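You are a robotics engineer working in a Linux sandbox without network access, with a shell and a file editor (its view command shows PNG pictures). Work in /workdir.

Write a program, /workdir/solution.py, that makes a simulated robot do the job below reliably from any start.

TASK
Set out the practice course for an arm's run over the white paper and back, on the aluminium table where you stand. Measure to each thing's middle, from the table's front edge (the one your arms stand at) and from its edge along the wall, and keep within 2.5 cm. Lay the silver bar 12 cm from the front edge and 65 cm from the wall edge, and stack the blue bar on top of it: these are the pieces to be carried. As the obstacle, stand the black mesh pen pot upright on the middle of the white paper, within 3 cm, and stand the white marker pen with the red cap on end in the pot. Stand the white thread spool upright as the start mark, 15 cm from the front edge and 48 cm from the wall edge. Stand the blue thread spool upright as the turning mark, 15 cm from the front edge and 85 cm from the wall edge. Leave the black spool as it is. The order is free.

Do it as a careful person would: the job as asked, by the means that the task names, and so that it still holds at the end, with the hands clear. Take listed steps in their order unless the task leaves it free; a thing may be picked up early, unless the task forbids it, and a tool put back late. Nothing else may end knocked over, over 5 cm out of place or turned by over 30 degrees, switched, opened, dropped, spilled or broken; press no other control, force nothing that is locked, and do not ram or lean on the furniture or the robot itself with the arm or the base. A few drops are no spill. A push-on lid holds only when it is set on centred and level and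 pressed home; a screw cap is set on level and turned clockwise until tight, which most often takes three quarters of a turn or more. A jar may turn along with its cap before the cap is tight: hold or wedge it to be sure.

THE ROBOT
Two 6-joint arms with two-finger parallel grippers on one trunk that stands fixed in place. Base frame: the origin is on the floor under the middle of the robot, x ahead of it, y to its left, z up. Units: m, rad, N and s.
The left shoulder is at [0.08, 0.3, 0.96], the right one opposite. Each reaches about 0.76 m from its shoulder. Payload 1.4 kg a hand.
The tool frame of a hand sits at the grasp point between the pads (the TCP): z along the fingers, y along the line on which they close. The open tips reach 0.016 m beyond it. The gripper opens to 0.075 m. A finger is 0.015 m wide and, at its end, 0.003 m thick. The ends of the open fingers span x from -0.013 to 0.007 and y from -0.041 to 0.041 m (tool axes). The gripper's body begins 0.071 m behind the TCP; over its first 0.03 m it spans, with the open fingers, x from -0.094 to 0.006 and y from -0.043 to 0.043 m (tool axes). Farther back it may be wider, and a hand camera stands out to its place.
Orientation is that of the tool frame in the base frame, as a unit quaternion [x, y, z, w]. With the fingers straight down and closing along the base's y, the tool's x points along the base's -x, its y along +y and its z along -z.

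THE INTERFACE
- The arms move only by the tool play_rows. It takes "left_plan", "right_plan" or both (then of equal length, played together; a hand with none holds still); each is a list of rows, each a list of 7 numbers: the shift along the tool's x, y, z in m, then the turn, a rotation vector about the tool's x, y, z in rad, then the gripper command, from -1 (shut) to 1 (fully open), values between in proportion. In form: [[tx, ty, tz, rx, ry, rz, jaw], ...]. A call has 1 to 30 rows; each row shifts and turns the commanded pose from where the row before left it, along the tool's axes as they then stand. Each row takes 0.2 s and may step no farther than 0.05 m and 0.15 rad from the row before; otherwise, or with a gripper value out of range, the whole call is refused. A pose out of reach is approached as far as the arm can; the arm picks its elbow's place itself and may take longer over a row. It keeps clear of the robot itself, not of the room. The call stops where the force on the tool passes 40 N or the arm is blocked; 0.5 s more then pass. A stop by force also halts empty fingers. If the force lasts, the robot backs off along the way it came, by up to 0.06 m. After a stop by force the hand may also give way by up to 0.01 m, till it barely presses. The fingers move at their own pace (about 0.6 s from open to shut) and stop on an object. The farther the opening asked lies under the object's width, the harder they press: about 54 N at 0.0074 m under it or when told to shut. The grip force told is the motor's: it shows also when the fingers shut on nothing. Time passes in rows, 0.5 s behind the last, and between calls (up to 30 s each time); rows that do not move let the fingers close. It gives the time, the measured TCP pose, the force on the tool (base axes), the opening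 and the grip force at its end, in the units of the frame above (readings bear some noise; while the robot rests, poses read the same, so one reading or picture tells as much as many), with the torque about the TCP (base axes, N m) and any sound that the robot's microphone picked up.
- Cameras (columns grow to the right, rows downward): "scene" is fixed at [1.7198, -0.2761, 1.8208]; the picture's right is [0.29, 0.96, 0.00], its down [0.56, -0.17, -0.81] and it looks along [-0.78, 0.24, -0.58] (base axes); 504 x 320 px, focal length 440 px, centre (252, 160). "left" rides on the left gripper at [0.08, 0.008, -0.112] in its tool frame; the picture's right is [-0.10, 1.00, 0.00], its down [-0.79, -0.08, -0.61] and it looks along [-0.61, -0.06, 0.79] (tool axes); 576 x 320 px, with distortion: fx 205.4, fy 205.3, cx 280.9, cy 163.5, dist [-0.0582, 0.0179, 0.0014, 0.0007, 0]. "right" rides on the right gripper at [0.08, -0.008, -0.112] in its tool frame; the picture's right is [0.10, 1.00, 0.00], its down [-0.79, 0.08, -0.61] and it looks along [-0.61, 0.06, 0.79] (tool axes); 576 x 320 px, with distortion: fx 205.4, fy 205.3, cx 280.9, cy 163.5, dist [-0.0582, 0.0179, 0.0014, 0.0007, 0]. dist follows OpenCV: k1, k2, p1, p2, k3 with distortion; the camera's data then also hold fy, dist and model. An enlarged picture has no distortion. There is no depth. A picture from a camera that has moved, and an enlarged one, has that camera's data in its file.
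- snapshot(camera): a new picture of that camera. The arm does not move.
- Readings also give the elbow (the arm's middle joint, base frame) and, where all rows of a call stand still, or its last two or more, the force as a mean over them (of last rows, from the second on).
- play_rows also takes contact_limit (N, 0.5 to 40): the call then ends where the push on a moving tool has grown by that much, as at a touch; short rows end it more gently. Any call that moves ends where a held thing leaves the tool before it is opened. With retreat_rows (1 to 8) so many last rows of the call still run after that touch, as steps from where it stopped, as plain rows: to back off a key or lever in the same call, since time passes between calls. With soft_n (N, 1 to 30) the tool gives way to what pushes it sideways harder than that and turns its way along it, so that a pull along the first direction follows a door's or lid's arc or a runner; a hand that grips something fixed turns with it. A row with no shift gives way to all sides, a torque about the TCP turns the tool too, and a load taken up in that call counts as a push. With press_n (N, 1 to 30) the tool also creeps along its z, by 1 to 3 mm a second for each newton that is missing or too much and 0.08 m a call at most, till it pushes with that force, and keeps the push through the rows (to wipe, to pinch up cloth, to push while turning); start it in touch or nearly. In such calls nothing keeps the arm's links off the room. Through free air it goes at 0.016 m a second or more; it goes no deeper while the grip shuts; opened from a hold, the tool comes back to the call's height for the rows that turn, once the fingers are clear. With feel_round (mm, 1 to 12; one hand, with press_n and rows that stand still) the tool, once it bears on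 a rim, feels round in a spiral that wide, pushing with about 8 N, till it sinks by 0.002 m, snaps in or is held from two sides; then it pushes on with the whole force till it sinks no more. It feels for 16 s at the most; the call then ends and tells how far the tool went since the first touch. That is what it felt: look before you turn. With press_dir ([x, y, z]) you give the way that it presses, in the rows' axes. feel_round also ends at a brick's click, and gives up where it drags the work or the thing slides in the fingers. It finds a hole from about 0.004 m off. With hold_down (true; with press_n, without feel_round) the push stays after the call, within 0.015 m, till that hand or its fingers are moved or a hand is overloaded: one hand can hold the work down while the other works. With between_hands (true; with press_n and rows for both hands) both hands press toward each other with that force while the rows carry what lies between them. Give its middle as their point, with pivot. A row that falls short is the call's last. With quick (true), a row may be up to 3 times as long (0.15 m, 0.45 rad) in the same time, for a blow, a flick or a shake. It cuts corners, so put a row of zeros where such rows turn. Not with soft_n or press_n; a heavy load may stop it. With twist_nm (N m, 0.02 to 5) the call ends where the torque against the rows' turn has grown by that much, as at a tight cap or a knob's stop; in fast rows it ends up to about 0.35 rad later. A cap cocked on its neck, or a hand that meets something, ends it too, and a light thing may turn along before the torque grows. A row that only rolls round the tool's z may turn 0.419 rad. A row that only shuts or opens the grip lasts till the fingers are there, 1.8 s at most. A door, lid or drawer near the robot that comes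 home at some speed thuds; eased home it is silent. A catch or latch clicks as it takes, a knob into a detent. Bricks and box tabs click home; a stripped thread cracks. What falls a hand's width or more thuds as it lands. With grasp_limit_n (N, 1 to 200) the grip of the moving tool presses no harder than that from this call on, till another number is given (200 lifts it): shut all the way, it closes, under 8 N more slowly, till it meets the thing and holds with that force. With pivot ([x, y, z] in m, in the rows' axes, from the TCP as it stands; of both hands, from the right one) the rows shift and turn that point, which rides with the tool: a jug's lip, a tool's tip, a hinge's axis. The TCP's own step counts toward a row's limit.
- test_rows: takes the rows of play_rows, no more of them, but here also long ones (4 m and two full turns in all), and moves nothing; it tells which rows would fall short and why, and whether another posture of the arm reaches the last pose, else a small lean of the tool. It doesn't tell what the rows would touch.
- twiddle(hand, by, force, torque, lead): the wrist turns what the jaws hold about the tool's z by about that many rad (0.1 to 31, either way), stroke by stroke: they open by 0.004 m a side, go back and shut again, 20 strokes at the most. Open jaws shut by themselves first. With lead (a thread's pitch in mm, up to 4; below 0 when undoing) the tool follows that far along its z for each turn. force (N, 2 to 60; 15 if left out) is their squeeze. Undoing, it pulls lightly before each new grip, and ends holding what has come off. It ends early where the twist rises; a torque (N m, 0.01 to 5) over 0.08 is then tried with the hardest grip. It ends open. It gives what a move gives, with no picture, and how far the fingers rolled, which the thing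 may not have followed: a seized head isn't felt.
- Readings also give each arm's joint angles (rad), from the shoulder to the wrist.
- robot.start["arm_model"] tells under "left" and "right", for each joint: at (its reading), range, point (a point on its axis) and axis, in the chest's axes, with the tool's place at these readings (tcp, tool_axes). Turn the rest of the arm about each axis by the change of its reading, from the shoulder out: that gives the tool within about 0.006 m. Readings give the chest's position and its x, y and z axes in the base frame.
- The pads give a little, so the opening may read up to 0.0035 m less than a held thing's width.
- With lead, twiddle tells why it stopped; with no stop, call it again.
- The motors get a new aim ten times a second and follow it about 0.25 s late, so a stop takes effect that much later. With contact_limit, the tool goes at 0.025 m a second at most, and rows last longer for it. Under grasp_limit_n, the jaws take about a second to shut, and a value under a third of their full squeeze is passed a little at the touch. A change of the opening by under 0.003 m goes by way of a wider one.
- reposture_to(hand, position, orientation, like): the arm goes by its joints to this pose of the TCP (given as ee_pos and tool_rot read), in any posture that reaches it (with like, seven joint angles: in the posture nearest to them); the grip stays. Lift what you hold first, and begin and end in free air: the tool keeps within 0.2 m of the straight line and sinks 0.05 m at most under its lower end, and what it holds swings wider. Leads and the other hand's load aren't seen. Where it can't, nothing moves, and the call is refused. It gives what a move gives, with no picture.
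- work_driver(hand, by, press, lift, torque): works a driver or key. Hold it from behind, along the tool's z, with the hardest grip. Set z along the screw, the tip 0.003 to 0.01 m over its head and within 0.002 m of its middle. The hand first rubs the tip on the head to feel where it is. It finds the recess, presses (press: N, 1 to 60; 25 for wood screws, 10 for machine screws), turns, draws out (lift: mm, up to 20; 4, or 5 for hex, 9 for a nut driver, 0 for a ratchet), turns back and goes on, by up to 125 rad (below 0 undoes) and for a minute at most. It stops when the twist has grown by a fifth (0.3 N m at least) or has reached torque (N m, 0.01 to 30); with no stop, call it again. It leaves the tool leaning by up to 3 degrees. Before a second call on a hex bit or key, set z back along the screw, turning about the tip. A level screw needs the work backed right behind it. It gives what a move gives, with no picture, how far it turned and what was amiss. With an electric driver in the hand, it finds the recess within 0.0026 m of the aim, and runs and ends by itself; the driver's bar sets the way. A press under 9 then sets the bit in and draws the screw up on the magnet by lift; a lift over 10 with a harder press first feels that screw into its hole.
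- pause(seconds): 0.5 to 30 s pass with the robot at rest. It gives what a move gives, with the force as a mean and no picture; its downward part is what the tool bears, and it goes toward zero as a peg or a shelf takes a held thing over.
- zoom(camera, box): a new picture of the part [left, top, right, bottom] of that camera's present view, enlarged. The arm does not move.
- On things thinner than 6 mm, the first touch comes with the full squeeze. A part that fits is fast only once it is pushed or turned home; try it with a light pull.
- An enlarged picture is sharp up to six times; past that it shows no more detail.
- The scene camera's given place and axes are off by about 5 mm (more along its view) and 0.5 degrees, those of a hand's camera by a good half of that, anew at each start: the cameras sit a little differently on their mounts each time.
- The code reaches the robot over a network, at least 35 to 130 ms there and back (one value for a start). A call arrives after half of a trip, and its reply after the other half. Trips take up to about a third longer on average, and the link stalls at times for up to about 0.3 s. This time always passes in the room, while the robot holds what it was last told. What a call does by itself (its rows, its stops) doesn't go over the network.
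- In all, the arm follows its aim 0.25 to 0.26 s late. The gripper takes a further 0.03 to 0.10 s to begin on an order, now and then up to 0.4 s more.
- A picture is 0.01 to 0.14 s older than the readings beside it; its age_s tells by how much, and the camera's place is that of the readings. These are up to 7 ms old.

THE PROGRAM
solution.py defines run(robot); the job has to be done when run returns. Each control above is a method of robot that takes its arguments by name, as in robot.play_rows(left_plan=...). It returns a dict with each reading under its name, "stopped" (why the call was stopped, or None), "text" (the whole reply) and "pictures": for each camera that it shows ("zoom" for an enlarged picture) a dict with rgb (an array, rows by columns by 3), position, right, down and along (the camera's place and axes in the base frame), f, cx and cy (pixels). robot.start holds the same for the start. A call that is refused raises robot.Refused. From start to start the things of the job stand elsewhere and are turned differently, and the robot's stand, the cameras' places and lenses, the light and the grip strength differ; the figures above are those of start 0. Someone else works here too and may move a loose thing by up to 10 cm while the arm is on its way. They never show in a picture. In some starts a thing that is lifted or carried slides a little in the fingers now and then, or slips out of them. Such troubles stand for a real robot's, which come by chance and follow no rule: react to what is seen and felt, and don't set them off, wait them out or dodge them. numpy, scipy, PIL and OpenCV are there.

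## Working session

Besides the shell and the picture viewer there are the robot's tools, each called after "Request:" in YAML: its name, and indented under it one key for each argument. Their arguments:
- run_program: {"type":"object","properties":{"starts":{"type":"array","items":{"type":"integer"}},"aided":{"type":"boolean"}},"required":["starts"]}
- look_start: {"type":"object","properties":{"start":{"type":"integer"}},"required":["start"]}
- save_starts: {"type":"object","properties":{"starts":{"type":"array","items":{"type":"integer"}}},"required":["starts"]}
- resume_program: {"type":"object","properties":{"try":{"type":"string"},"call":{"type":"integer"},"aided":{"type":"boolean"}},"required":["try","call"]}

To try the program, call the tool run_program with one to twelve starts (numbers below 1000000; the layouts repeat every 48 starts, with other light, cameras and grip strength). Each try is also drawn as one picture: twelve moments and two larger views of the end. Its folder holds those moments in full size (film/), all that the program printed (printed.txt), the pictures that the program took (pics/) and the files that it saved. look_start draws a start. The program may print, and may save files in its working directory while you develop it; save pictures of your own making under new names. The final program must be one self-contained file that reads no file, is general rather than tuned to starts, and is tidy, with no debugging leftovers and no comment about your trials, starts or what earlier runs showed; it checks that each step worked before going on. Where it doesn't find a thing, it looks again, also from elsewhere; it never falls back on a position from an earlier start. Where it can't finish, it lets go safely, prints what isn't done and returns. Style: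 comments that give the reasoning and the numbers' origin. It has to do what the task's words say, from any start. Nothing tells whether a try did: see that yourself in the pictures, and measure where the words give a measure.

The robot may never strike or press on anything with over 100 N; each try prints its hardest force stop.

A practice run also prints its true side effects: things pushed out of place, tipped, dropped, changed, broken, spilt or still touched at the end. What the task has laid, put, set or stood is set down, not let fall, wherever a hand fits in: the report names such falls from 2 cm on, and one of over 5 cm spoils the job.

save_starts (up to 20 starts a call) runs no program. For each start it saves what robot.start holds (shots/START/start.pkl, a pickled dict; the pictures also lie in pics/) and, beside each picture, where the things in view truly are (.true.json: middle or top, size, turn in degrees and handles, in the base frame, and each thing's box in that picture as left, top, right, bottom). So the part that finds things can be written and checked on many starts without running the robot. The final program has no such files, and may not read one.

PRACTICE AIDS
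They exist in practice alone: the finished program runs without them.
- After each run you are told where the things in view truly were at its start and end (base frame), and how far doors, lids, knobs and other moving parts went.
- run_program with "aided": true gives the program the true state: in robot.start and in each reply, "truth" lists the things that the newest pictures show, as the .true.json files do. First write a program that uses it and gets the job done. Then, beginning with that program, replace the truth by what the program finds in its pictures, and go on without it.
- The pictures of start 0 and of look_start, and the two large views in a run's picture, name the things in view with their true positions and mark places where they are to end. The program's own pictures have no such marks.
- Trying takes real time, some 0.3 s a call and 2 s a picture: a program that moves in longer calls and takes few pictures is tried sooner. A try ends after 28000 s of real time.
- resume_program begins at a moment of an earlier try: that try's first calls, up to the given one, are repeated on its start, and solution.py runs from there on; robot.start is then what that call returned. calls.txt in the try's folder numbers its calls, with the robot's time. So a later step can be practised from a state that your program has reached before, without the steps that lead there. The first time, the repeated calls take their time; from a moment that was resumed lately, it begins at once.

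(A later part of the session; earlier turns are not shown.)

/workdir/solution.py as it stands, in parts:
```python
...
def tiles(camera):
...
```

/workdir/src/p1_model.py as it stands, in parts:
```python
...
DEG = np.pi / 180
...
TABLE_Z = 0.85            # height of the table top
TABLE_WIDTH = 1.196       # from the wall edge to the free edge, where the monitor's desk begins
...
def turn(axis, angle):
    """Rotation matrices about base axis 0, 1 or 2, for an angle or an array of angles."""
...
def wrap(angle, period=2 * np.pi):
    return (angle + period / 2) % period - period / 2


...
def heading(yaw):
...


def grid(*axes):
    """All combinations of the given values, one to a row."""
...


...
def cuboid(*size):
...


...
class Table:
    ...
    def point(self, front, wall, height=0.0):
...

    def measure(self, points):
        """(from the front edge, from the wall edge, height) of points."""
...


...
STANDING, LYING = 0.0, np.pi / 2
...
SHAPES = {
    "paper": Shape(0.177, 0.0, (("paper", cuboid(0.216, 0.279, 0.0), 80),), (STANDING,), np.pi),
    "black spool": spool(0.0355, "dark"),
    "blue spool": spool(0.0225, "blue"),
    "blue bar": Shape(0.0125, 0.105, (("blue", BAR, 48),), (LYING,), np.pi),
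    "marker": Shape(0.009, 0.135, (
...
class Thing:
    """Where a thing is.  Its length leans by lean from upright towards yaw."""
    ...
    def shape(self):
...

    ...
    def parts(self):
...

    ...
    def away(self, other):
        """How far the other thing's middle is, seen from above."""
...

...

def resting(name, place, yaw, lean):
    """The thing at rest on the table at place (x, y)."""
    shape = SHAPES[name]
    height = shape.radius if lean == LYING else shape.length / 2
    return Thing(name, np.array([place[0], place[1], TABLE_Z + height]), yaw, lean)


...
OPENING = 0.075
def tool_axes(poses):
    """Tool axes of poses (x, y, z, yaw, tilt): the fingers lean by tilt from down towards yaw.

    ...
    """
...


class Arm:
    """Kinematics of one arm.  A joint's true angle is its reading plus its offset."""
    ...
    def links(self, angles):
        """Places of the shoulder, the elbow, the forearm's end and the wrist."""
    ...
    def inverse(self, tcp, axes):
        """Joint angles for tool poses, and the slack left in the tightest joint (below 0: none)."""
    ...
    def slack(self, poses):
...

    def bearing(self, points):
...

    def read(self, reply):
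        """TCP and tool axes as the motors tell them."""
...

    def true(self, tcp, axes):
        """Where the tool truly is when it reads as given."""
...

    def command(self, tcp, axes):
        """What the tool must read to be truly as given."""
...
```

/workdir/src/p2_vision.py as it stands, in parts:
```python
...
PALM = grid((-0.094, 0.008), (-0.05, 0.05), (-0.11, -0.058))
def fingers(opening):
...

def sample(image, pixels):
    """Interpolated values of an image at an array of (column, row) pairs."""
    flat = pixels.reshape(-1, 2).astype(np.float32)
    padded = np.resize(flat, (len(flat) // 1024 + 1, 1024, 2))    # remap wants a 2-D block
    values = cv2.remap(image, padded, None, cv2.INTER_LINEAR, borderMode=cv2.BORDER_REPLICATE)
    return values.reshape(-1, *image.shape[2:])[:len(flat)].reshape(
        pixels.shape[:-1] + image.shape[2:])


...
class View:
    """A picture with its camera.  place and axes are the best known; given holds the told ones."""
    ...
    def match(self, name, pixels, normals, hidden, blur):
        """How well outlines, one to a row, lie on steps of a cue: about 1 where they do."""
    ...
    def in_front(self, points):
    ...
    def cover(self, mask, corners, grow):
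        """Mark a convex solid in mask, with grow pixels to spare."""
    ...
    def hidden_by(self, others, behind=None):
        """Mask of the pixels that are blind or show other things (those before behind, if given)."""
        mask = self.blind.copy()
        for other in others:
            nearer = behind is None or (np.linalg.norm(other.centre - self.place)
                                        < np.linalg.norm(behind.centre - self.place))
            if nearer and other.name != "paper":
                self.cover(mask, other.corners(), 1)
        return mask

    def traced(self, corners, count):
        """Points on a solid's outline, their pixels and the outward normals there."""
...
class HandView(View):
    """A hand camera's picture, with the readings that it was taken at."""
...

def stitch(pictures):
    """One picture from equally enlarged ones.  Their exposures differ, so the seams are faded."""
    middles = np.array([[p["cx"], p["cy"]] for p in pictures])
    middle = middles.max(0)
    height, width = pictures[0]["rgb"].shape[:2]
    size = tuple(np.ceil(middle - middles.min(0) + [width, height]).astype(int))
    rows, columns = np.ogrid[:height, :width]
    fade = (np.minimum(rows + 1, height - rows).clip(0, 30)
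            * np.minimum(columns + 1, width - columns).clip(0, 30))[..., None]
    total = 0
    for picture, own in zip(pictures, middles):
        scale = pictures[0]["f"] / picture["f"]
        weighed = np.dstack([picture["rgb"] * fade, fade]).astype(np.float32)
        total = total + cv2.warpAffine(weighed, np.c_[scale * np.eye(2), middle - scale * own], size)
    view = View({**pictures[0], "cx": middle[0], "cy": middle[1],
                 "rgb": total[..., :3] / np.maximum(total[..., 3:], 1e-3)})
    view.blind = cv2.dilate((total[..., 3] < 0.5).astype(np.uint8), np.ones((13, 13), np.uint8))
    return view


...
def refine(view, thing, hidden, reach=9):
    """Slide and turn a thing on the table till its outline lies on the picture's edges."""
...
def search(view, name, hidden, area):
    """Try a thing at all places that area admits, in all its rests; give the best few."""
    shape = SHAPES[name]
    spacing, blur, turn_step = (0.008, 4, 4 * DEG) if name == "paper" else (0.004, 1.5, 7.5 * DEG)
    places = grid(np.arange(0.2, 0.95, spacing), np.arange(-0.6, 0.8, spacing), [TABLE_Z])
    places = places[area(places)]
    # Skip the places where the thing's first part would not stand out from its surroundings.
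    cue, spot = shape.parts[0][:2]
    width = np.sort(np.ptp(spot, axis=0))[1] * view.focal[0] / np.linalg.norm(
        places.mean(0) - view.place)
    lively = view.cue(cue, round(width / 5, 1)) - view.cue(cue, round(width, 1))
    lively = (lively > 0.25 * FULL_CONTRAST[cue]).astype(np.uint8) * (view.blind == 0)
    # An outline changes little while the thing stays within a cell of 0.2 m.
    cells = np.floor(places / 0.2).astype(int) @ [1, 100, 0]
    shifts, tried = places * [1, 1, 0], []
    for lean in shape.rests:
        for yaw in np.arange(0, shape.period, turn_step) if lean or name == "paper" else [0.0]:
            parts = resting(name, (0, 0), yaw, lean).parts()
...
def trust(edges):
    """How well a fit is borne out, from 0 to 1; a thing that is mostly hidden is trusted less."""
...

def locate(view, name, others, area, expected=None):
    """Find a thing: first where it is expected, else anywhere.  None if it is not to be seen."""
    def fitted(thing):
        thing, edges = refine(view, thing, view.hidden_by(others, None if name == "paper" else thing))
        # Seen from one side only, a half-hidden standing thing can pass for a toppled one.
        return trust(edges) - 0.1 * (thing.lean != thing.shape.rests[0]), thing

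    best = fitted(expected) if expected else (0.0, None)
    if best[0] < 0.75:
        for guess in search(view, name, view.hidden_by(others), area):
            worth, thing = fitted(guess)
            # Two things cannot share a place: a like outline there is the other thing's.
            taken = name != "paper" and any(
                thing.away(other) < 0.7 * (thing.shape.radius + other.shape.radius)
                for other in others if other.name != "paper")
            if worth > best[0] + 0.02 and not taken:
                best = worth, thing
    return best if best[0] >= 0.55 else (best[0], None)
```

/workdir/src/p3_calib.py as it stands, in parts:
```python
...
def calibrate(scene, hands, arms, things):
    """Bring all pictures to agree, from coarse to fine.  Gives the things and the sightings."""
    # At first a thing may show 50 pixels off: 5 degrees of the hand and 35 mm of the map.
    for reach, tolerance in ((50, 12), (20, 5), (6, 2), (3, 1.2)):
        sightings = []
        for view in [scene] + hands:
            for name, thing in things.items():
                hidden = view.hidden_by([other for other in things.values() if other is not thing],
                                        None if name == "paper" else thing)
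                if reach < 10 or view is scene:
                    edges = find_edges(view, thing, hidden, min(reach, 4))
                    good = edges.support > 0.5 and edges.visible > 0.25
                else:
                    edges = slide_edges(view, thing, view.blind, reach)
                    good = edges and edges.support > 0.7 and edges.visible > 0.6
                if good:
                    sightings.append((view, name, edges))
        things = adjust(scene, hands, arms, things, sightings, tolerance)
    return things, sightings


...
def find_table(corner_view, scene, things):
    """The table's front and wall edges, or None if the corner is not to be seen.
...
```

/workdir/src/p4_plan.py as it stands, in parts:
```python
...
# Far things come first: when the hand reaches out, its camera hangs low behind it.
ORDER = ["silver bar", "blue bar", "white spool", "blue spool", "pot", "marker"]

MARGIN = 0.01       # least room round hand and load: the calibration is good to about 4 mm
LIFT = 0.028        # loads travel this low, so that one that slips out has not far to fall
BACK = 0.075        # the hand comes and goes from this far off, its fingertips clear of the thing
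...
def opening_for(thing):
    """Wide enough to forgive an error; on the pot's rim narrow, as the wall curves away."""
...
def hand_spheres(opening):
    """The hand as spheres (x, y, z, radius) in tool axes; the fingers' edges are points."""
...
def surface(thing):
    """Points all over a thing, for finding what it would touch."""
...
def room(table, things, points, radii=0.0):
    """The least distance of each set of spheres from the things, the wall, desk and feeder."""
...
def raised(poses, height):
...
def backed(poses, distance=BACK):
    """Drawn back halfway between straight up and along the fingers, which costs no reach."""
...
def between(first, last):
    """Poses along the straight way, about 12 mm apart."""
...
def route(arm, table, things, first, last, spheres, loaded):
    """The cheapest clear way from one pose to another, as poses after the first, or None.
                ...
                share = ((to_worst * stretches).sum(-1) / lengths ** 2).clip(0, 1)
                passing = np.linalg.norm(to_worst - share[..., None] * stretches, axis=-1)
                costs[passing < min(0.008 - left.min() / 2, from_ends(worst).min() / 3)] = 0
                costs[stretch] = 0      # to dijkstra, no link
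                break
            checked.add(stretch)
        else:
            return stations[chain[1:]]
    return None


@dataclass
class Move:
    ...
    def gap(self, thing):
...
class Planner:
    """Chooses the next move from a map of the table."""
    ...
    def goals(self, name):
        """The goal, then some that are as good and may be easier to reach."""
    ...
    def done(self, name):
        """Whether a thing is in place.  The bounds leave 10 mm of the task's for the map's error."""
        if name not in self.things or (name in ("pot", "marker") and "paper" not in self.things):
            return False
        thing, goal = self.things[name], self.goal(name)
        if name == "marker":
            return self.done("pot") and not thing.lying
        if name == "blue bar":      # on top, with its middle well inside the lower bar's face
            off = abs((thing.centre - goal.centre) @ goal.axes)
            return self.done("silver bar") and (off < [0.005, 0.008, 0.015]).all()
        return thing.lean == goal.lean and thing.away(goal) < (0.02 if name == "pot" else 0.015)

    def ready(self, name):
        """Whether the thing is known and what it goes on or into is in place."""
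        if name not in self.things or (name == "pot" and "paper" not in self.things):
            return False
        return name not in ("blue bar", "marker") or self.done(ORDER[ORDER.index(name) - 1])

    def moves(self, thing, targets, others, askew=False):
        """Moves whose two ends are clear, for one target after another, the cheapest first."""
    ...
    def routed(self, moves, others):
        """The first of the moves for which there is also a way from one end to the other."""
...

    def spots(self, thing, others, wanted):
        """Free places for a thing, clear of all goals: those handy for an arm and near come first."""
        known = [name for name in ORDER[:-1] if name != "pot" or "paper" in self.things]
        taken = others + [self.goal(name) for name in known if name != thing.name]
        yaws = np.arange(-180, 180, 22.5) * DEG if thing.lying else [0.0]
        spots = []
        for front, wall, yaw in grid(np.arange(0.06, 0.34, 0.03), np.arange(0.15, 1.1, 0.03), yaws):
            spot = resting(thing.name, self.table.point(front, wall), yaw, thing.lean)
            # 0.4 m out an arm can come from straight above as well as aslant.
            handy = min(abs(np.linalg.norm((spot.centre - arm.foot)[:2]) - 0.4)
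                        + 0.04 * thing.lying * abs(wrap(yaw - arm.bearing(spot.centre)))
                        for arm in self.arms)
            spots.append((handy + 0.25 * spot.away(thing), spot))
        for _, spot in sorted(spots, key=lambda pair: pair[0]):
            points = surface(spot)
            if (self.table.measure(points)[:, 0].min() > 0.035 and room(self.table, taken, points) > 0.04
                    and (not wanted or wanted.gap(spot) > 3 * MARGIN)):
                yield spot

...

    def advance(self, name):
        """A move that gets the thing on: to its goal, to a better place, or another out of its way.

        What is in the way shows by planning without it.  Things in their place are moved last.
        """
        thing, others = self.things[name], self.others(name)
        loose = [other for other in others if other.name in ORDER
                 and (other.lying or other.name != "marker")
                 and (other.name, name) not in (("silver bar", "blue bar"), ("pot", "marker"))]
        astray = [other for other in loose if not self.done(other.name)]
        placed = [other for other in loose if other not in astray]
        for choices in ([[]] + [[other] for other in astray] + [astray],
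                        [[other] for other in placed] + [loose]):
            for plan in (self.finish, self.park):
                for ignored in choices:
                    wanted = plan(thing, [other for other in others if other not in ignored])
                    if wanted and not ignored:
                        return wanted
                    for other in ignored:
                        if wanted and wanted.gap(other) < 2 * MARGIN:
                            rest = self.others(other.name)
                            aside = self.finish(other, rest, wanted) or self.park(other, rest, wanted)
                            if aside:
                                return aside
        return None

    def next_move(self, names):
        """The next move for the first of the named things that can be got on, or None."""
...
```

```bash
cd /workdir && python3 - <<'E'
s=open('src/p4_plan.py').read()
s=s.replace('"white spool", "blue spool", "pot", "marker"]','"white spool", "pot", "blue spool", "marker"]')
a=s.index('    def spots(self'); b=s.index('    def advance(self')
s=s[:a]+'''    def spots(self, thing, taken, wanted):
        """Free places for a thing; those handy for an arm and little out of its way come first."""
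        goal, spots = self.goal(thing.name), []
        yaws = np.arange(-180, 180, 22.5) * DEG if thing.lying else [0.0]
        for front, wall, yaw in grid(np.arange(0.06, 0.34, 0.03), np.arange(0.15, 1.1, 0.03), yaws):
            spot = resting(thing.name, self.table.point(front, wall), yaw, thing.lean)
            # A lying thing is handiest 0.4 m out and pointing away; a standing one has more leeway.
            handy = min(abs(np.linalg.norm((spot.centre - arm.foot)[:2]) - 0.4)
                        + 0.04 * thing.lying * abs(wrap(yaw - arm.bearing(spot.centre)))
                        for arm in self.arms) * (1 if thing.lying else 0.3)
            spots.append((handy + 0.25 * (spot.away(thing) + spot.away(goal)), spot))
        for _, spot in sorted(spots, key=lambda pair: pair[0]):
            points = surface(spot)
            if (self.table.measure(points)[:, 0].min() > 0.035 and room(self.table, taken, points) > 0.04
                    and self.things["paper"].away(spot) > 0.17
                    and (not wanted or wanted.gap(spot) > 3 * MARGIN)):
                yield spot

    def park(self, thing, others, wanted=None):
        """A move to a free place from which the thing can be taken to its goal when its turn comes."""
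        earlier = [self.goal(name) for name in ORDER[:ORDER.index(thing.name)]]
        then = earlier + [other for other in others if other.name not in ORDER]
        spots, last = self.spots(thing, others + earlier, wanted), None
        for move in islice(self.moves(thing, spots, others, askew=True), 200):
            if move.target is not last:
                last = move.target
                leads_on = any(self.moves(last, self.goals(thing.name), then))
            if leads_on and self.routed([move], others):
                return move
        return None

'''+s[b:]
s=s.replace('''if name not in self.things or (name in ("pot", "marker") and "paper" not in self.things):''','''if name not in self.things:''').replace('''if name not in self.things or (name == "pot" and "paper" not in self.things):
            return False
        return name not in ("blue bar", "marker") or self.done(ORDER[ORDER.index(name) - 1])''','''return name in self.things and (name not in BASES or self.done(BASES[name]))''')
s=s.replace('''(other.name, name) not in (("silver bar", "blue bar"), ("pot", "marker"))]''','''other.name != BASES.get(name)]''')
s=s.replace('''
MARGIN = 0.01 ''','''BASES = {"blue bar": "silver bar", "marker": "pot"}     # what goes on or into what

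MARGIN = 0.01 ''')
open('src/p4_plan.py','w').write(s)
E
cat > src/p5_act.py <<'E'


# ---------------------------------------------------------------------------- acting

def lookout(x, y, yaw, tilt):
    """A pose for the left hand, 8 cm over the tallest thing; the right hand's is its mirror image."""
    return np.array([x, y, 1.03, yaw * DEG, tilt * DEG])


MIRROR = np.array([1, -1, 1, -1, 1])
HOME = lookout(0.168, 0.468, 57, 15)    # beside the robot, out of the scene camera's way
CORNER_LOOKOUTS = [lookout(0.30, 0.50, 45, 15), lookout(0.32, 0.44, 55, 20)]
# Near and far and from both sides, so that the error of every joint shows.
LOOKOUTS = [lookout(0.37, 0.26, -12, 15), lookout(0.43, 0.31, -58, 25), lookout(0.52, 0.17, -18, 40),
            lookout(0.39, 0.12, 28, 25), lookout(0.39, 0.06, -33, 24)]

TRAVEL, CARRY, CREEP = 0.028, 0.016, 0.005      # mean step of a row
TOUCH = 14          # N; the joints' friction alone changes the reading by up to about 10
OVERTRAVEL = 0.004  # a load is lowered this far beyond its place, to be sure that it stands


class Hitch(Exception):
    """A step did not go as planned."""


class Worker:
    """The robot at the table, with what it knows of both."""

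    def __init__(self, robot):
        self.robot = robot
        self.readings = dict(robot.start)
        self.arms = [Arm(side, robot.start["arm_model"][side]) for side in ("left", "right")]
        self.openings = {arm: OPENING for arm in self.arms}     # as commanded; 0 while gripping
        self.tiles = tiles(View(robot.start["pictures"]["scene"]))
        self.scene_camera = None
        self.table = None
        self.things = {}
        self.planner = None
        self.false_alarms = set()   # things that seemed to have moved, but had not

    def call(self, tool, **arguments):
        reply = getattr(self.robot, tool)(**arguments)
        self.readings.update(reply)
        return reply

    # ------------------------------------------------------------------------ moving

    def pose(self, arm):
        """Where the tool truly is, as (x, y, z, yaw, tilt)."""
        tcp, axes = arm.true(*arm.read(self.readings))
        yaw = np.arctan2(-axes[0, 1], axes[1, 1])
        return np.r_[tcp, yaw, np.arctan2(axes[:, 2] @ heading(yaw), -axes[2, 2])]

    def width(self, arm):
        return self.readings[arm.side + "_grip_width"]

    def play(self, arm, steps, **options):
        jaw = 2 * self.openings[arm] / OPENING - 1
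        rows = [[*map(float, step), float(jaw)] for step in steps]
        return self.call("play_rows", **{arm.side + "_plan": rows}, **options)["stopped"]

    def set_fingers(self, arm, opening):
        self.openings[arm] = opening
        self.play(arm, np.zeros((2, 6)))

    def go(self, arm, goal, pace, **options):
        """Go straight to a pose, easing in and out.  Gives why the move was stopped, if it was.

        The rows span the way from the measured pose, so the arm's sag is made up for.
        """
        start = self.pose(arm)
        count = int(max(np.linalg.norm((goal - start)[:3]),
                        np.linalg.norm((goal - start)[3:]) / 3.2) / pace) + 2
        if count > 30:
            return self.go(arm, (start + goal) / 2, pace, **options) or self.go(arm, goal, pace, **options)
        shares = np.linspace(0, 1, count + 1)[1:, None]
        poses = start + shares ** 2 * (3 - 2 * shares) * (goal - start)
        frames = [arm.read(self.readings), *zip(*arm.command(poses[:, :3], tool_axes(poses)))]
        return self.play(arm, [
            np.r_[(after - before) @ axes, Rotation.from_matrix(axes.T @ turned).as_rotvec()]
            for (before, axes), (after, turned) in zip(frames, frames[1:])], **options)

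    def reach(self, arm, goal, pace, within=0.008, **options):
        """Go to a pose and make sure of it: friction lets the arm come to rest short of its aim."""
        for _ in range(4):
            stopped = self.go(arm, goal, pace, **options)
            if stopped:
                raise Hitch(f"the {arm.side} arm was stopped: {stopped}")
            off = np.linalg.norm((self.pose(arm) - goal) * [1, 1, 1, 0.07, 0.04])
            if off < within:
                return
        if off > within + 0.008:
            raise Hitch(f"the {arm.side} arm stays {off:.3f} m off its aim")

    def travel(self, arm, goal):
        """Take the empty hand to a pose, clear of everything on the map."""
        way = [goal]
        if self.planner:
            way = route(arm, self.table, self.planner.others(), self.pose(arm), goal,
                        hand_spheres(self.openings[arm]), loaded=False)
            if way is None:
                raise Hitch(f"no clear way for the {arm.side} hand")
        for pose in way:
            self.reach(arm, pose, TRAVEL)

    def withdraw(self, arm):
        """Home by way of the free air over all things, wherever they may now be."""
        pose = self.pose(arm)
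        out = pose[:3] - arm.foot
        # Higher up the arm reaches less far, so it draws in, or leans the tool, as little as needed.
        clear = [np.r_[arm.foot[:2] + share * out[:2], max(pose[2], 1.04), pose[3], tilt]
                 for share in np.linspace(1, 0.6, 21) for tilt in (pose[4], max(pose[4], 30 * DEG))]
        way = [next((each for each in clear if (arm.slack(between(pose, each))[2:] > 0).all()), clear[-1])]
        if pose[2] > 1.015:
            way = []
        for station in way + [HOME * MIRROR ** (arm.sign < 0)]:
            self.reach(arm, station, TRAVEL, within=0.012)
        if self.openings[arm] < OPENING:
            self.set_fingers(arm, OPENING)

    # ------------------------------------------------------------------------ looking

    def scene_view(self):
        view = stitch([self.call("zoom", camera="scene", box=box)["pictures"]["zoom"]
                       for box in self.tiles])
        if self.scene_camera:
            view.place, view.axes = self.scene_camera
        for arm in self.arms:
            for piece in arm_pieces(arm, self.readings):
                view.cover(view.blind, piece, 2)
        return view

    def hand_view(self, arm):
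        picture = self.call("snapshot", camera=arm.side)["pictures"][arm.side]
        view = HandView(picture, arm, self.readings)
        return view

    def tour(self, arm, lookouts):
        """Hand pictures from high over the table."""
        views = []
        for pose in lookouts:
            self.reach(arm, pose * MIRROR ** (arm.sign < 0), TRAVEL, within=0.015)
            views.append(self.hand_view(arm))
        self.withdraw(arm)
        return views

    def on_table(self, places):
        """Which places could hold a loose thing within reach."""
        if self.table is None:
            return (places[:, 0] > 0.28) & (places[:, 0] < 0.84) & (abs(places[:, 1] - 0.07) < 0.6)
        front, wall, _ = self.table.measure(places).T
        return ((front > -0.01) & (front < 0.56) & (wall > 0) & (wall < TABLE_WIDTH + 0.01)
                & (room(self.table, [], places[:, None]) > 0))

    def take_stock(self, view, found, expected):
        """Add to found what the view shows: first what is where it was expected, then the rest."""
        for anywhere in (False, True):
            for name in SHAPES:
                if name not in found:
                    others = [found.get(other) or expected[other] for other in {**expected, **found}
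                              if other != name and (other in found or not anywhere)]
                    thing = locate(view, name, others, expected.get(name), anywhere and self.on_table)
                    if thing:
                        found[name] = thing
            # The blue bar all but hides the silver one, but could not lie that high without it.
            if "blue bar" in found and on_top(found["blue bar"]) and "silver bar" in expected:
                found["silver bar"] = expected["silver bar"]
            if "pot" in found and "marker" not in found and "marker" in expected:
                if not expected["marker"].lying:
                    marker = marker_in_pot(view, found["pot"])
                    found.update({"marker": marker} if marker else {})
        return found

    def survey(self):
        """Renew the map.  What the scene camera does not show is sought with the hand cameras."""
        expected = dict(self.things)
        found = self.take_stock(self.scene_view(), {}, expected)
        for name in ("paper", "black spool"):   # they are not handled, so hidden means unmoved
            if name in expected:
                found.setdefault(name, expected[name])
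        for arm in self.arms:
            if len(found) < len(SHAPES):
                for view in self.tour(arm, LOOKOUTS):
                    self.take_stock(view, found, expected)
        self.things.clear()
        self.things.update(found)

    def get_bearings(self):
        """Calibrate the arms and cameras, map the things and find the table's edges."""
        left, right = self.arms
        # Both hands start close over the table: up by 0.145 m, and back by 0.04 m to stay in reach.
        rise = [[0.01, 0, -0.036, 0, 0, 0, 1]] * 4
        self.call("play_rows", left_plan=rise, right_plan=rise)
        self.withdraw(right)
        hands = self.tour(left, CORNER_LOOKOUTS[:1] + LOOKOUTS) + self.tour(right, LOOKOUTS)
        scene = self.scene_view()
        self.things, sightings = calibrate(scene, hands, self.arms, self.take_stock(scene, {}, {}))
        for arm in self.arms:
            if sum(view is not scene and view.arm is arm for view, _, _ in sightings) < 8:
                raise Hitch(f"the {arm.side} hand's camera sees too little to calibrate the arm")
        self.scene_camera = scene.place, scene.axes
        self.table = (find_table(hands[0], scene, self.things)
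                      or find_table(self.tour(left, CORNER_LOOKOUTS[1:])[0], scene, self.things))
        if self.table is None:
            raise Hitch("the table's corner is not to be seen")
        for view in hands:
            self.take_stock(view, self.things, {})
        if "paper" not in self.things:
            raise Hitch("the white paper is not to be seen")

    def strays(self, *left_out):
        """Names of the things that the scene camera no longer shows where the map has them."""
        view, names = self.scene_view(), set()
        for name, thing in self.things.items():
            under = name == "silver bar" and on_top(self.things.get("blue bar", thing))
            if name in left_out or name in self.false_alarms or under or thing.lean % LYING:
                continue
            others = [other for other in self.things.values() if other is not thing]
            fitted, edges = refine(view, thing, view.hidden_by(others, thing))
            if edges.visible > 0.6 and (edges.support < 0.5 or fitted.away(thing) > 0.012):
                names.add(name)
        return names

    # ------------------------------------------------------------------------ handling

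    def aim(self, move):
        """From just before the thing, see that all is as mapped.  Gives the corrected grasp."""
        thing = move.thing
        strays = self.strays()
        seen = locate(self.hand_view(move.arm), thing.name, self.planner.others(thing.name), thing,
                      lambda places: np.linalg.norm((places - thing.centre)[:, :2], axis=1) < 0.02)
        twist = wrap(seen.yaw - thing.yaw, thing.shape.period) * thing.lying if seen else 0.0
        if not seen or seen.lean != thing.lean or seen.away(thing) > 0.016 or abs(twist) > 10 * DEG:
            strays |= {thing.name} - self.false_alarms
            seen, twist = thing, 0.0
        if strays:
            raise Hitch("no longer where it was: " + ", ".join(sorted(strays)), strays)
        # The camera looks along the table, so it judges sideways better than the map, but not ahead.
        sideways = heading(move.grasp[3] + np.pi / 2)
        shift = seen.centre - thing.centre + (turn(2, twist) - np.eye(3)) @ (move.grasp[:3] - thing.centre)
        return move.grasp + np.r_[(shift @ sideways) * sideways, twist, 0]

    def holds(self, move):
        """Whether the fingers stand as far apart as the thing is thick."""
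        thick = 0.004 if move.thing.name == "pot" else 2 * move.thing.shape.radius
        return max(thick - 0.008, 0.0006) < self.width(move.arm) < thick + 0.012

    def pick_up(self, move):
        arm = move.arm
        self.openings[arm] = opening_for(move.thing)
        self.travel(arm, backed(move.grasp))
        grasp = self.aim(move)
        self.reach(arm, backed(grasp, 0.4 * BACK), CARRY, within=0.004)
        self.reach(arm, grasp, CREEP, within=0.0025)
        self.set_fingers(arm, 0.0)
        if not self.holds(move):
            raise Hitch(f"the fingers closed to {self.width(arm):.3f} m on the {move.thing.name}")

    def carry(self, move, way):
        for pose in way:
            self.reach(move.arm, pose, CARRY, within=0.003 if pose is way[-1] else 0.007)
            if not self.holds(move):
                raise Hitch(f"the {move.thing.name} slipped out")

    def set_down(self, move):
        arm = move.arm
        self.go(arm, raised(move.place, -OVERTRAVEL), CREEP, contact_limit=TOUCH)
        self.things[move.thing.name] = move.target
        self.let_go(arm, opening_for(move.thing))

    def let_go(self, arm, opening):
        self.set_fingers(arm, opening)
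        pose = self.pose(arm)
        self.reach(arm, backed(pose), CREEP * 2)

    def carry_out(self, move):
        self.pick_up(move)
        self.carry(move, [raised(move.grasp, LIFT), *move.way])
        self.set_down(move)

    def work(self):
        self.get_bearings()
        self.planner = Planner(self.arms, self.table, self.things)
        for _ in range(16):
            move = self.planner.next_move(ORDER)
            if move is None:
                break
            before, alarms = dict(self.things), set()
            try:
                self.carry_out(move)
                self.false_alarms.clear()
            except Hitch as hitch:
                print("Trying again:", hitch.args[0])
                alarms = set(*hitch.args[1:])
                self.let_go(move.arm, opening_for(move.thing))
            self.withdraw(move.arm)
            self.survey()
            self.false_alarms |= {name for name in alarms & set(self.things)
                                  if self.things[name].away(before[name]) < 0.008}


def run(robot):
    worker = Worker(robot)
    try:
        worker.work()
    except (Hitch, robot.Refused) as error:
        print("Stopped:", error.args[0])
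    undone = [name for name in ORDER if not (worker.planner and worker.planner.done(name))]
    print("Not in place: " + ", ".join(undone) if undone else "The course is set out.")
E
python3 - <<'E'
s=open('/workdir/src/p2_vision.py').read()
a=s.index('def locate(')
s=s[:a]+'''def locate(view, name, others, expected, area):
    """Find a thing where it is expected, or else in area, if one is given.  None if it is not seen."""
    def fitted(thing):
        thing, edges = refine(view, thing, view.hidden_by(others, thing))
        # Seen from one side only, a half-hidden standing thing can pass for a toppled one.
        return trust(edges) - 0.1 * (thing.lean != thing.shape.rests[0]), thing

    worth, best = fitted(expected) if expected and expected.lean in expected.shape.rests else (0, None)
    if worth >= 0.7 or not area:
        return best if worth >= 0.7 else None
    for guess in search(view, name, view.hidden_by(others), area):
        rival, thing = fitted(guess)
        # Two things cannot share a place: a like outline there is the other thing's.
        taken = any(thing.away(other) < 0.7 * (thing.shape.radius + other.shape.radius)
                    for other in others if "paper" not in (name, other.name))
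        if rival > worth + 0.02 and not taken:
            worth, best = rival, thing
    return best if worth >= 0.58 else None


def marker_in_pot(view, pot):
    """The marker as it leans on the pot's rim, known by its cap, or None."""
    tried = []
    for yaw, lean, aside in grid(np.arange(0, 360, 10) * DEG, np.arange(5, 36, 6) * DEG, (-0.012, 0, 0.012)):
        marker = Thing("marker", pot.centre, yaw, lean)
        inside = np.sqrt((pot.shape.radius - 0.011) ** 2 - aside ** 2)
        at_rim = pot.centre + turn(2, yaw) @ [inside, aside, pot.shape.length / 2]
        over_middle = 0.092 / np.cos(lean) - marker.shape.length / 2    # the pot is 92 mm deep for it
        marker = replace(marker, centre=at_rim - over_middle * marker.axes[:, 2])
        cue, cap, count = marker.parts()[0]
        if view.in_front(cap):
            _, pixels, normals = view.traced(cap, count)
            tried.append((view.match(cue, pixels[None], normals, view.blind, 1.0)[0], marker))
    score, marker = max(tried, key=lambda pair: pair[0], default=(0, None))
    return marker if score > 0.6 else None
'''
s=s.replace('''            nearer = behind is None or (np.linalg.norm(other.centre - self.place)
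                                        < np.linalg.norm(behind.centre - self.place))''','''            nearer = behind is None or behind.name == "paper" or (
                np.linalg.norm(other.centre - self.place) < np.linalg.norm(behind.centre - self.place))''')
s=s.replace('''def sample(image''','''def arm_pieces(arm, readings):
    """Convex pieces that enclose an arm and its hand."""
    tcp, axes = arm.true(*arm.read(readings))
    joints = arm.links(arm.inverse(tcp, axes)[0])
    hand = fingers(readings[arm.side + "_grip_width"]) + [
        PALM, grid((-0.08, 0), (-0.035, 0.035), (-0.2, -0.1)), grid((0, 0.1), (-0.02, 0.02), (-0.135, -0.105))]
    return ([piece @ axes.T + tcp for piece in hand]
            + [np.vstack([cuboid(0.07, 0.07, 0.07) + end for end in link]) for link in zip(joints, joints[1:])])


def sample(image''')
s=s.replace('''def stitch(pictures):''','''def tiles(view):
    """Boxes of the scene picture that cover the workplace, enlarged to about 1.4 mm a pixel."""
    points = grid(np.arange(0.25, 0.92, 0.03), np.arange(-0.52, 0.86, 0.03), (TABLE_Z, TABLE_Z + 0.12))
    pixels = view.pixels(points)
    pixels = pixels[view.clear(pixels, view.blind)]
    depth = np.mean((points - view.place) @ view.axes[:, 2])
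    size = view.size / min(6, depth / view.focal[0] / 0.0014)
    low, high, overlap = pixels.min(0), pixels.max(0), 0.12 * size
    counts = np.ceil((high - low - overlap) / (size - overlap)).astype(int)
    corners = grid(*map(np.linspace, low, high - size, counts)).clip(0, view.size - size)
    return [np.r_[corner, corner + size].tolist() for corner in corners
            if (abs(pixels - corner - size / 2) < (size - overlap) / 2).all(1).any()]


def stitch(pictures):''')
s=s.replace('''    places = places[area(places)]
''','''    places = places[area(places)]
    places = places[view.clear(view.pixels(places), view.blind * 0) & ((places - view.place) @ view.axes[:, 2] > 0.05)]
    if len(places) == 0:
        return []
''')
open('/workdir/src/p2_vision.py','w').write(s)
s=open('/workdir/src/p3_calib.py').read()
s=s.replace('''                hidden = view.hidden_by([other for other in things.values() if other is not thing],
                                        None if name == "paper" else thing)''','''                hidden = view.hidden_by([other for other in things.values() if other is not thing], thing)''')
s=s.replace('''                return None
    return table''','''                return None
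    # The wall's shadow makes its edge seem about 3 mm nearer than it is.
    return replace(table, corner=table.point(0, -0.003))''')
open('/workdir/src/p3_calib.py','w').write(s)
s=open('/workdir/src/p1_model.py').read()
s=s.replace('''def resting(''','''def on_top(bar):
    return bar.centre[2] > TABLE_Z + 2 * bar.shape.radius


def resting(''')
open('/workdir/src/p1_model.py','w').write(s)
E
cat > dev/spy.py <<'E'


# ======== development only: logs every call
import pickle as _pk, time as _tm, traceback as _tb
np.set_printoptions(precision=3,suppress=True,linewidth=200)
_run=run; _W={}; _LOG=[]
def _wrap(cls,name,after=None,before=None):
    f=getattr(cls,name)
    def g(self,*a,**k):
        if before: before(self,*a,**k)
        t0=_tm.process_time(); o=f(self,*a,**k)
        if after: after(self,o,_tm.process_time()-t0,*a,**k)
        return o
    setattr(cls,name,g)
def _fmt(w,t): return f"{t.name[:7]}({w.table.measure(t.centre)[0]:.3f},{w.table.measure(t.centre)[1]:.3f}"+(f",{np.degrees(wrap(t.yaw)):.0f}" if t.lean else '')+(f",lean{np.degrees(t.lean):.0f}" if t.lean not in t.shape.rests[:1] else '')+(',top' if 'bar' in t.name and on_top(t) else '')+')'
_N=[0]
def _call(w,o,dt,tool,**k):
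    _N[0]+=1; _W['w']=w
    _LOG.append((_N[0],tool,k,{a:b for a,b in o.items() if a!='pictures'},{c:{a:b for a,b in p.items() if a!='rgb'} for c,p in o.get('pictures',{}).items()}))
def _go(w,o,dt,arm,goal,pace,**k):
    e=w.pose(arm)-goal; R=turn(2,goal[3])
    print(f"  #{_N[0]} {arm.side[0]} go {goal[:3]} y{np.degrees(goal[3]):.0f} t{np.degrees(goal[4]):.0f} err(ahead,side,up){(1000*e[:3]@R).round(1)} {np.degrees(e[3:]).round(1)} F{np.array(w.readings[arm.side+'_ft_force']).round(1)} w{1000*w.width(arm):.1f}",o or '',k or '')
def _fing(w,o,dt,arm,op): print(f"  #{_N[0]} {arm.side[0]} fingers {op:.3f} -> w{1000*w.width(arm):.1f} grip {w.readings[arm.side+'_grasp_force']} z{w.pose(arm)[2]:.4f} F{np.array(w.readings[arm.side+'_ft_force']).round(1)}")
def _map(w,o,dt,*a): print(f"#{_N[0]} MAP {dt:.0f}s",' '.join(_fmt(w,t) for t in w.things.values()),'MISSING' if len(w.things)<8 else '')
def _mv(p,m,dt,*a):
    w=_W['w']
    if m: print(f"#{_N[0]} MOVE {dt:.0f}s {m.arm.side} {_fmt(w,m.thing)} -> {_fmt(w,m.target)} tilt {np.degrees(m.grasp[4]):.0f}/{np.degrees(m.place[4]):.0f} way {len(m.way)} h{100*(m.way[:,2].max()-m.grasp[2]):.0f}")
def _aim(w,o,dt,m): print(f"  #{_N[0]} aim corr {(1000*(o-m.grasp)[:3]).round(1)} {np.degrees((o-m.grasp)[3]):.1f}")
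_K=[0]
def _view(w,v,dt,*a):
    _K[0]+=1; n=f"v{_N[0]:03d}_{a[0].side if a else 'scene'}"
    cv2.imwrite(n+'.jpg',v.rgb[...,::-1].clip(0,255).astype(np.uint8),[1,96])
    _LOG.append((_N[0],'view',n,dict(place=v.place,axes=v.axes,given=v.given,focal=v.focal,middle=v.middle,distortion=v.distortion,blind=np.packbits(v.blind),things={k:(t.name,t.centre,t.yaw,t.lean) for k,t in w.things.items()},table=w.table and (w.table.corner,w.table.yaw),arms={r.side:(r.offsets,r.mount) for r in w.arms}),None))
_wrap(Worker,'call',_call); _wrap(Worker,'go',_go); _wrap(Worker,'set_fingers',_fing); _wrap(Worker,'survey',_map); _wrap(Worker,'get_bearings',_map)
_wrap(Planner,'next_move',_mv); _wrap(Worker,'aim',_aim); _wrap(Worker,'scene_view',_view); _wrap(Worker,'hand_view',_view)
def run(robot):
    import builtins,functools
    f=open('dbg.txt','w'); real=builtins.print
    def pr(*a,**k):
        real(*a,file=f,flush=True)
        if not str(a[0]).lstrip().startswith('#'): real(*a)
    globals()['print']=pr
    try: _run(robot)
    except Exception: pr(_tb.format_exc())
    finally: _pk.dump(_LOG,open('log.pkl','wb'))
E
cat > build.sh <<'E'
#!/bin/bash
cd /workdir; cat src/p*.py > solution.py; if [ "$1" != final ]; then cat dev/spy.py >> solution.py; fi; python3 -c "import ast;ast.parse(open('solution.py').read())"; wc -l solution.py
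E
chmod +x build.sh; ./build.sh
```

```text
1581 solution.py
```

Request:
run_program:
  starts: [5]
  aided: true

```text
start 5: the program ran to its end; ended at 329 s after 275 calls; force stops 0; side effects: none; picture: runs/008_start5/film.png
truly, at the start (base frame, m): raw aluminium bar middle [0.676, 0.01, 0.863], turned -87.0 degrees; aluminium table top top [0.822, 0.046, 0.85], turned -90.0 degrees; finished anodised bar middle [0.575, 0.304, 0.862], turned 111.0 degrees; pen pot middle [0.643, -0.212, 0.899], turned -178.0 degrees; sheet of paper middle [0.668, 0.002, 0.85]; marker pen middle [0.427, 0.14, 0.859], turned 58.0 degrees; part-used thread spool middle [0.423, -0.143, 0.895], turned -49.0 degrees; part-used thread spool middle [0.442, -0.267, 0.895], turned -46.0 degrees; thread spool middle [0.597, 0.395, 0.895], turned -90.0 degrees; power lead middle [0.586, -0.651, 0.836]
truly, at the end (base frame, m): raw aluminium bar middle [0.432, -0.003, 0.862], turned -89.0 degrees; aluminium table top top [0.822, 0.046, 0.85], turned -90.0 degrees; finished anodised bar middle [0.436, -0.007, 0.887], turned 92.0 degrees; pen pot middle [0.678, 0.01, 0.899], turned -130.0 degrees; sheet of paper middle [0.667, 0.002, 0.85]; marker pen middle [0.69, 0.003, 0.919], turned -24.0 degrees; part-used thread spool middle [0.456, 0.164, 0.895], turned -13.0 degrees; part-used thread spool middle [0.459, -0.206, 0.895], turned -31.0 degrees; computer plug middle [0.38, -0.65, 0.838], turned -90.0 degrees
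truly, parts that move: main switch turns from 0 (shut) to 90 (open) degrees: 90 at the start, 90 to 90 on the way, 90 at the end
The course is set out.
```

```bash
cd /workdir; ls; ls runs; ls runs/008_start5 | head -80; wc -l src/*.py dev/spy.py; cat build.sh
```

```text
build.sh
dev
mont.py
pics
runs
shots
solution.py
src
start0
tab.py
view
004_start0
005_start1
005_start12
005_start21
005_start3
006_start11
006_start16
006_start17
006_start20
006_start23
006_start31
006_start7
006_start8
007_start0
007_start10
007_start13
007_start15
007_start16
007_start18
007_start2
007_start4
007_start5
007_start6
007_start7
007_start9
008_start5
calls.txt
dbg.txt
film
film.png
log.pkl
pics
printed.txt
solution.py
v004_left.jpg
v006_left.jpg
v008_left.jpg
v010_left.jpg
v012_left.jpg
v014_left.jpg
v017_right.jpg
v019_right.jpg
v021_right.jpg
v023_right.jpg
v025_right.jpg
v034_scene.jpg
v044_scene.jpg
v045_right.jpg
v069_scene.jpg
v078_scene.jpg
v079_left.jpg
v102_scene.jpg
v111_scene.jpg
v112_left.jpg
v135_scene.jpg
v145_scene.jpg
v146_left.jpg
v174_scene.jpg
v183_scene.jpg
v184_right.jpg
v208_scene.jpg
v217_scene.jpg
v218_right.jpg
v239_scene.jpg
v249_scene.jpg
v250_left.jpg
v275_scene.jpg
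  298 src/p1_model.py
  349 src/p2_vision.py
  144 src/p3_calib.py
  436 src/p4_plan.py
  309 src/p5_act.py
   45 dev/spy.py
 1581 total
#!/bin/bash
cd /workdir; cat src/p*.py > solution.py; if [ "$1" != final ]; then cat dev/spy.py >> solution.py; fi; python3 -c "import ast;ast.parse(open('solution.py').read())"; wc -l solution.py
```

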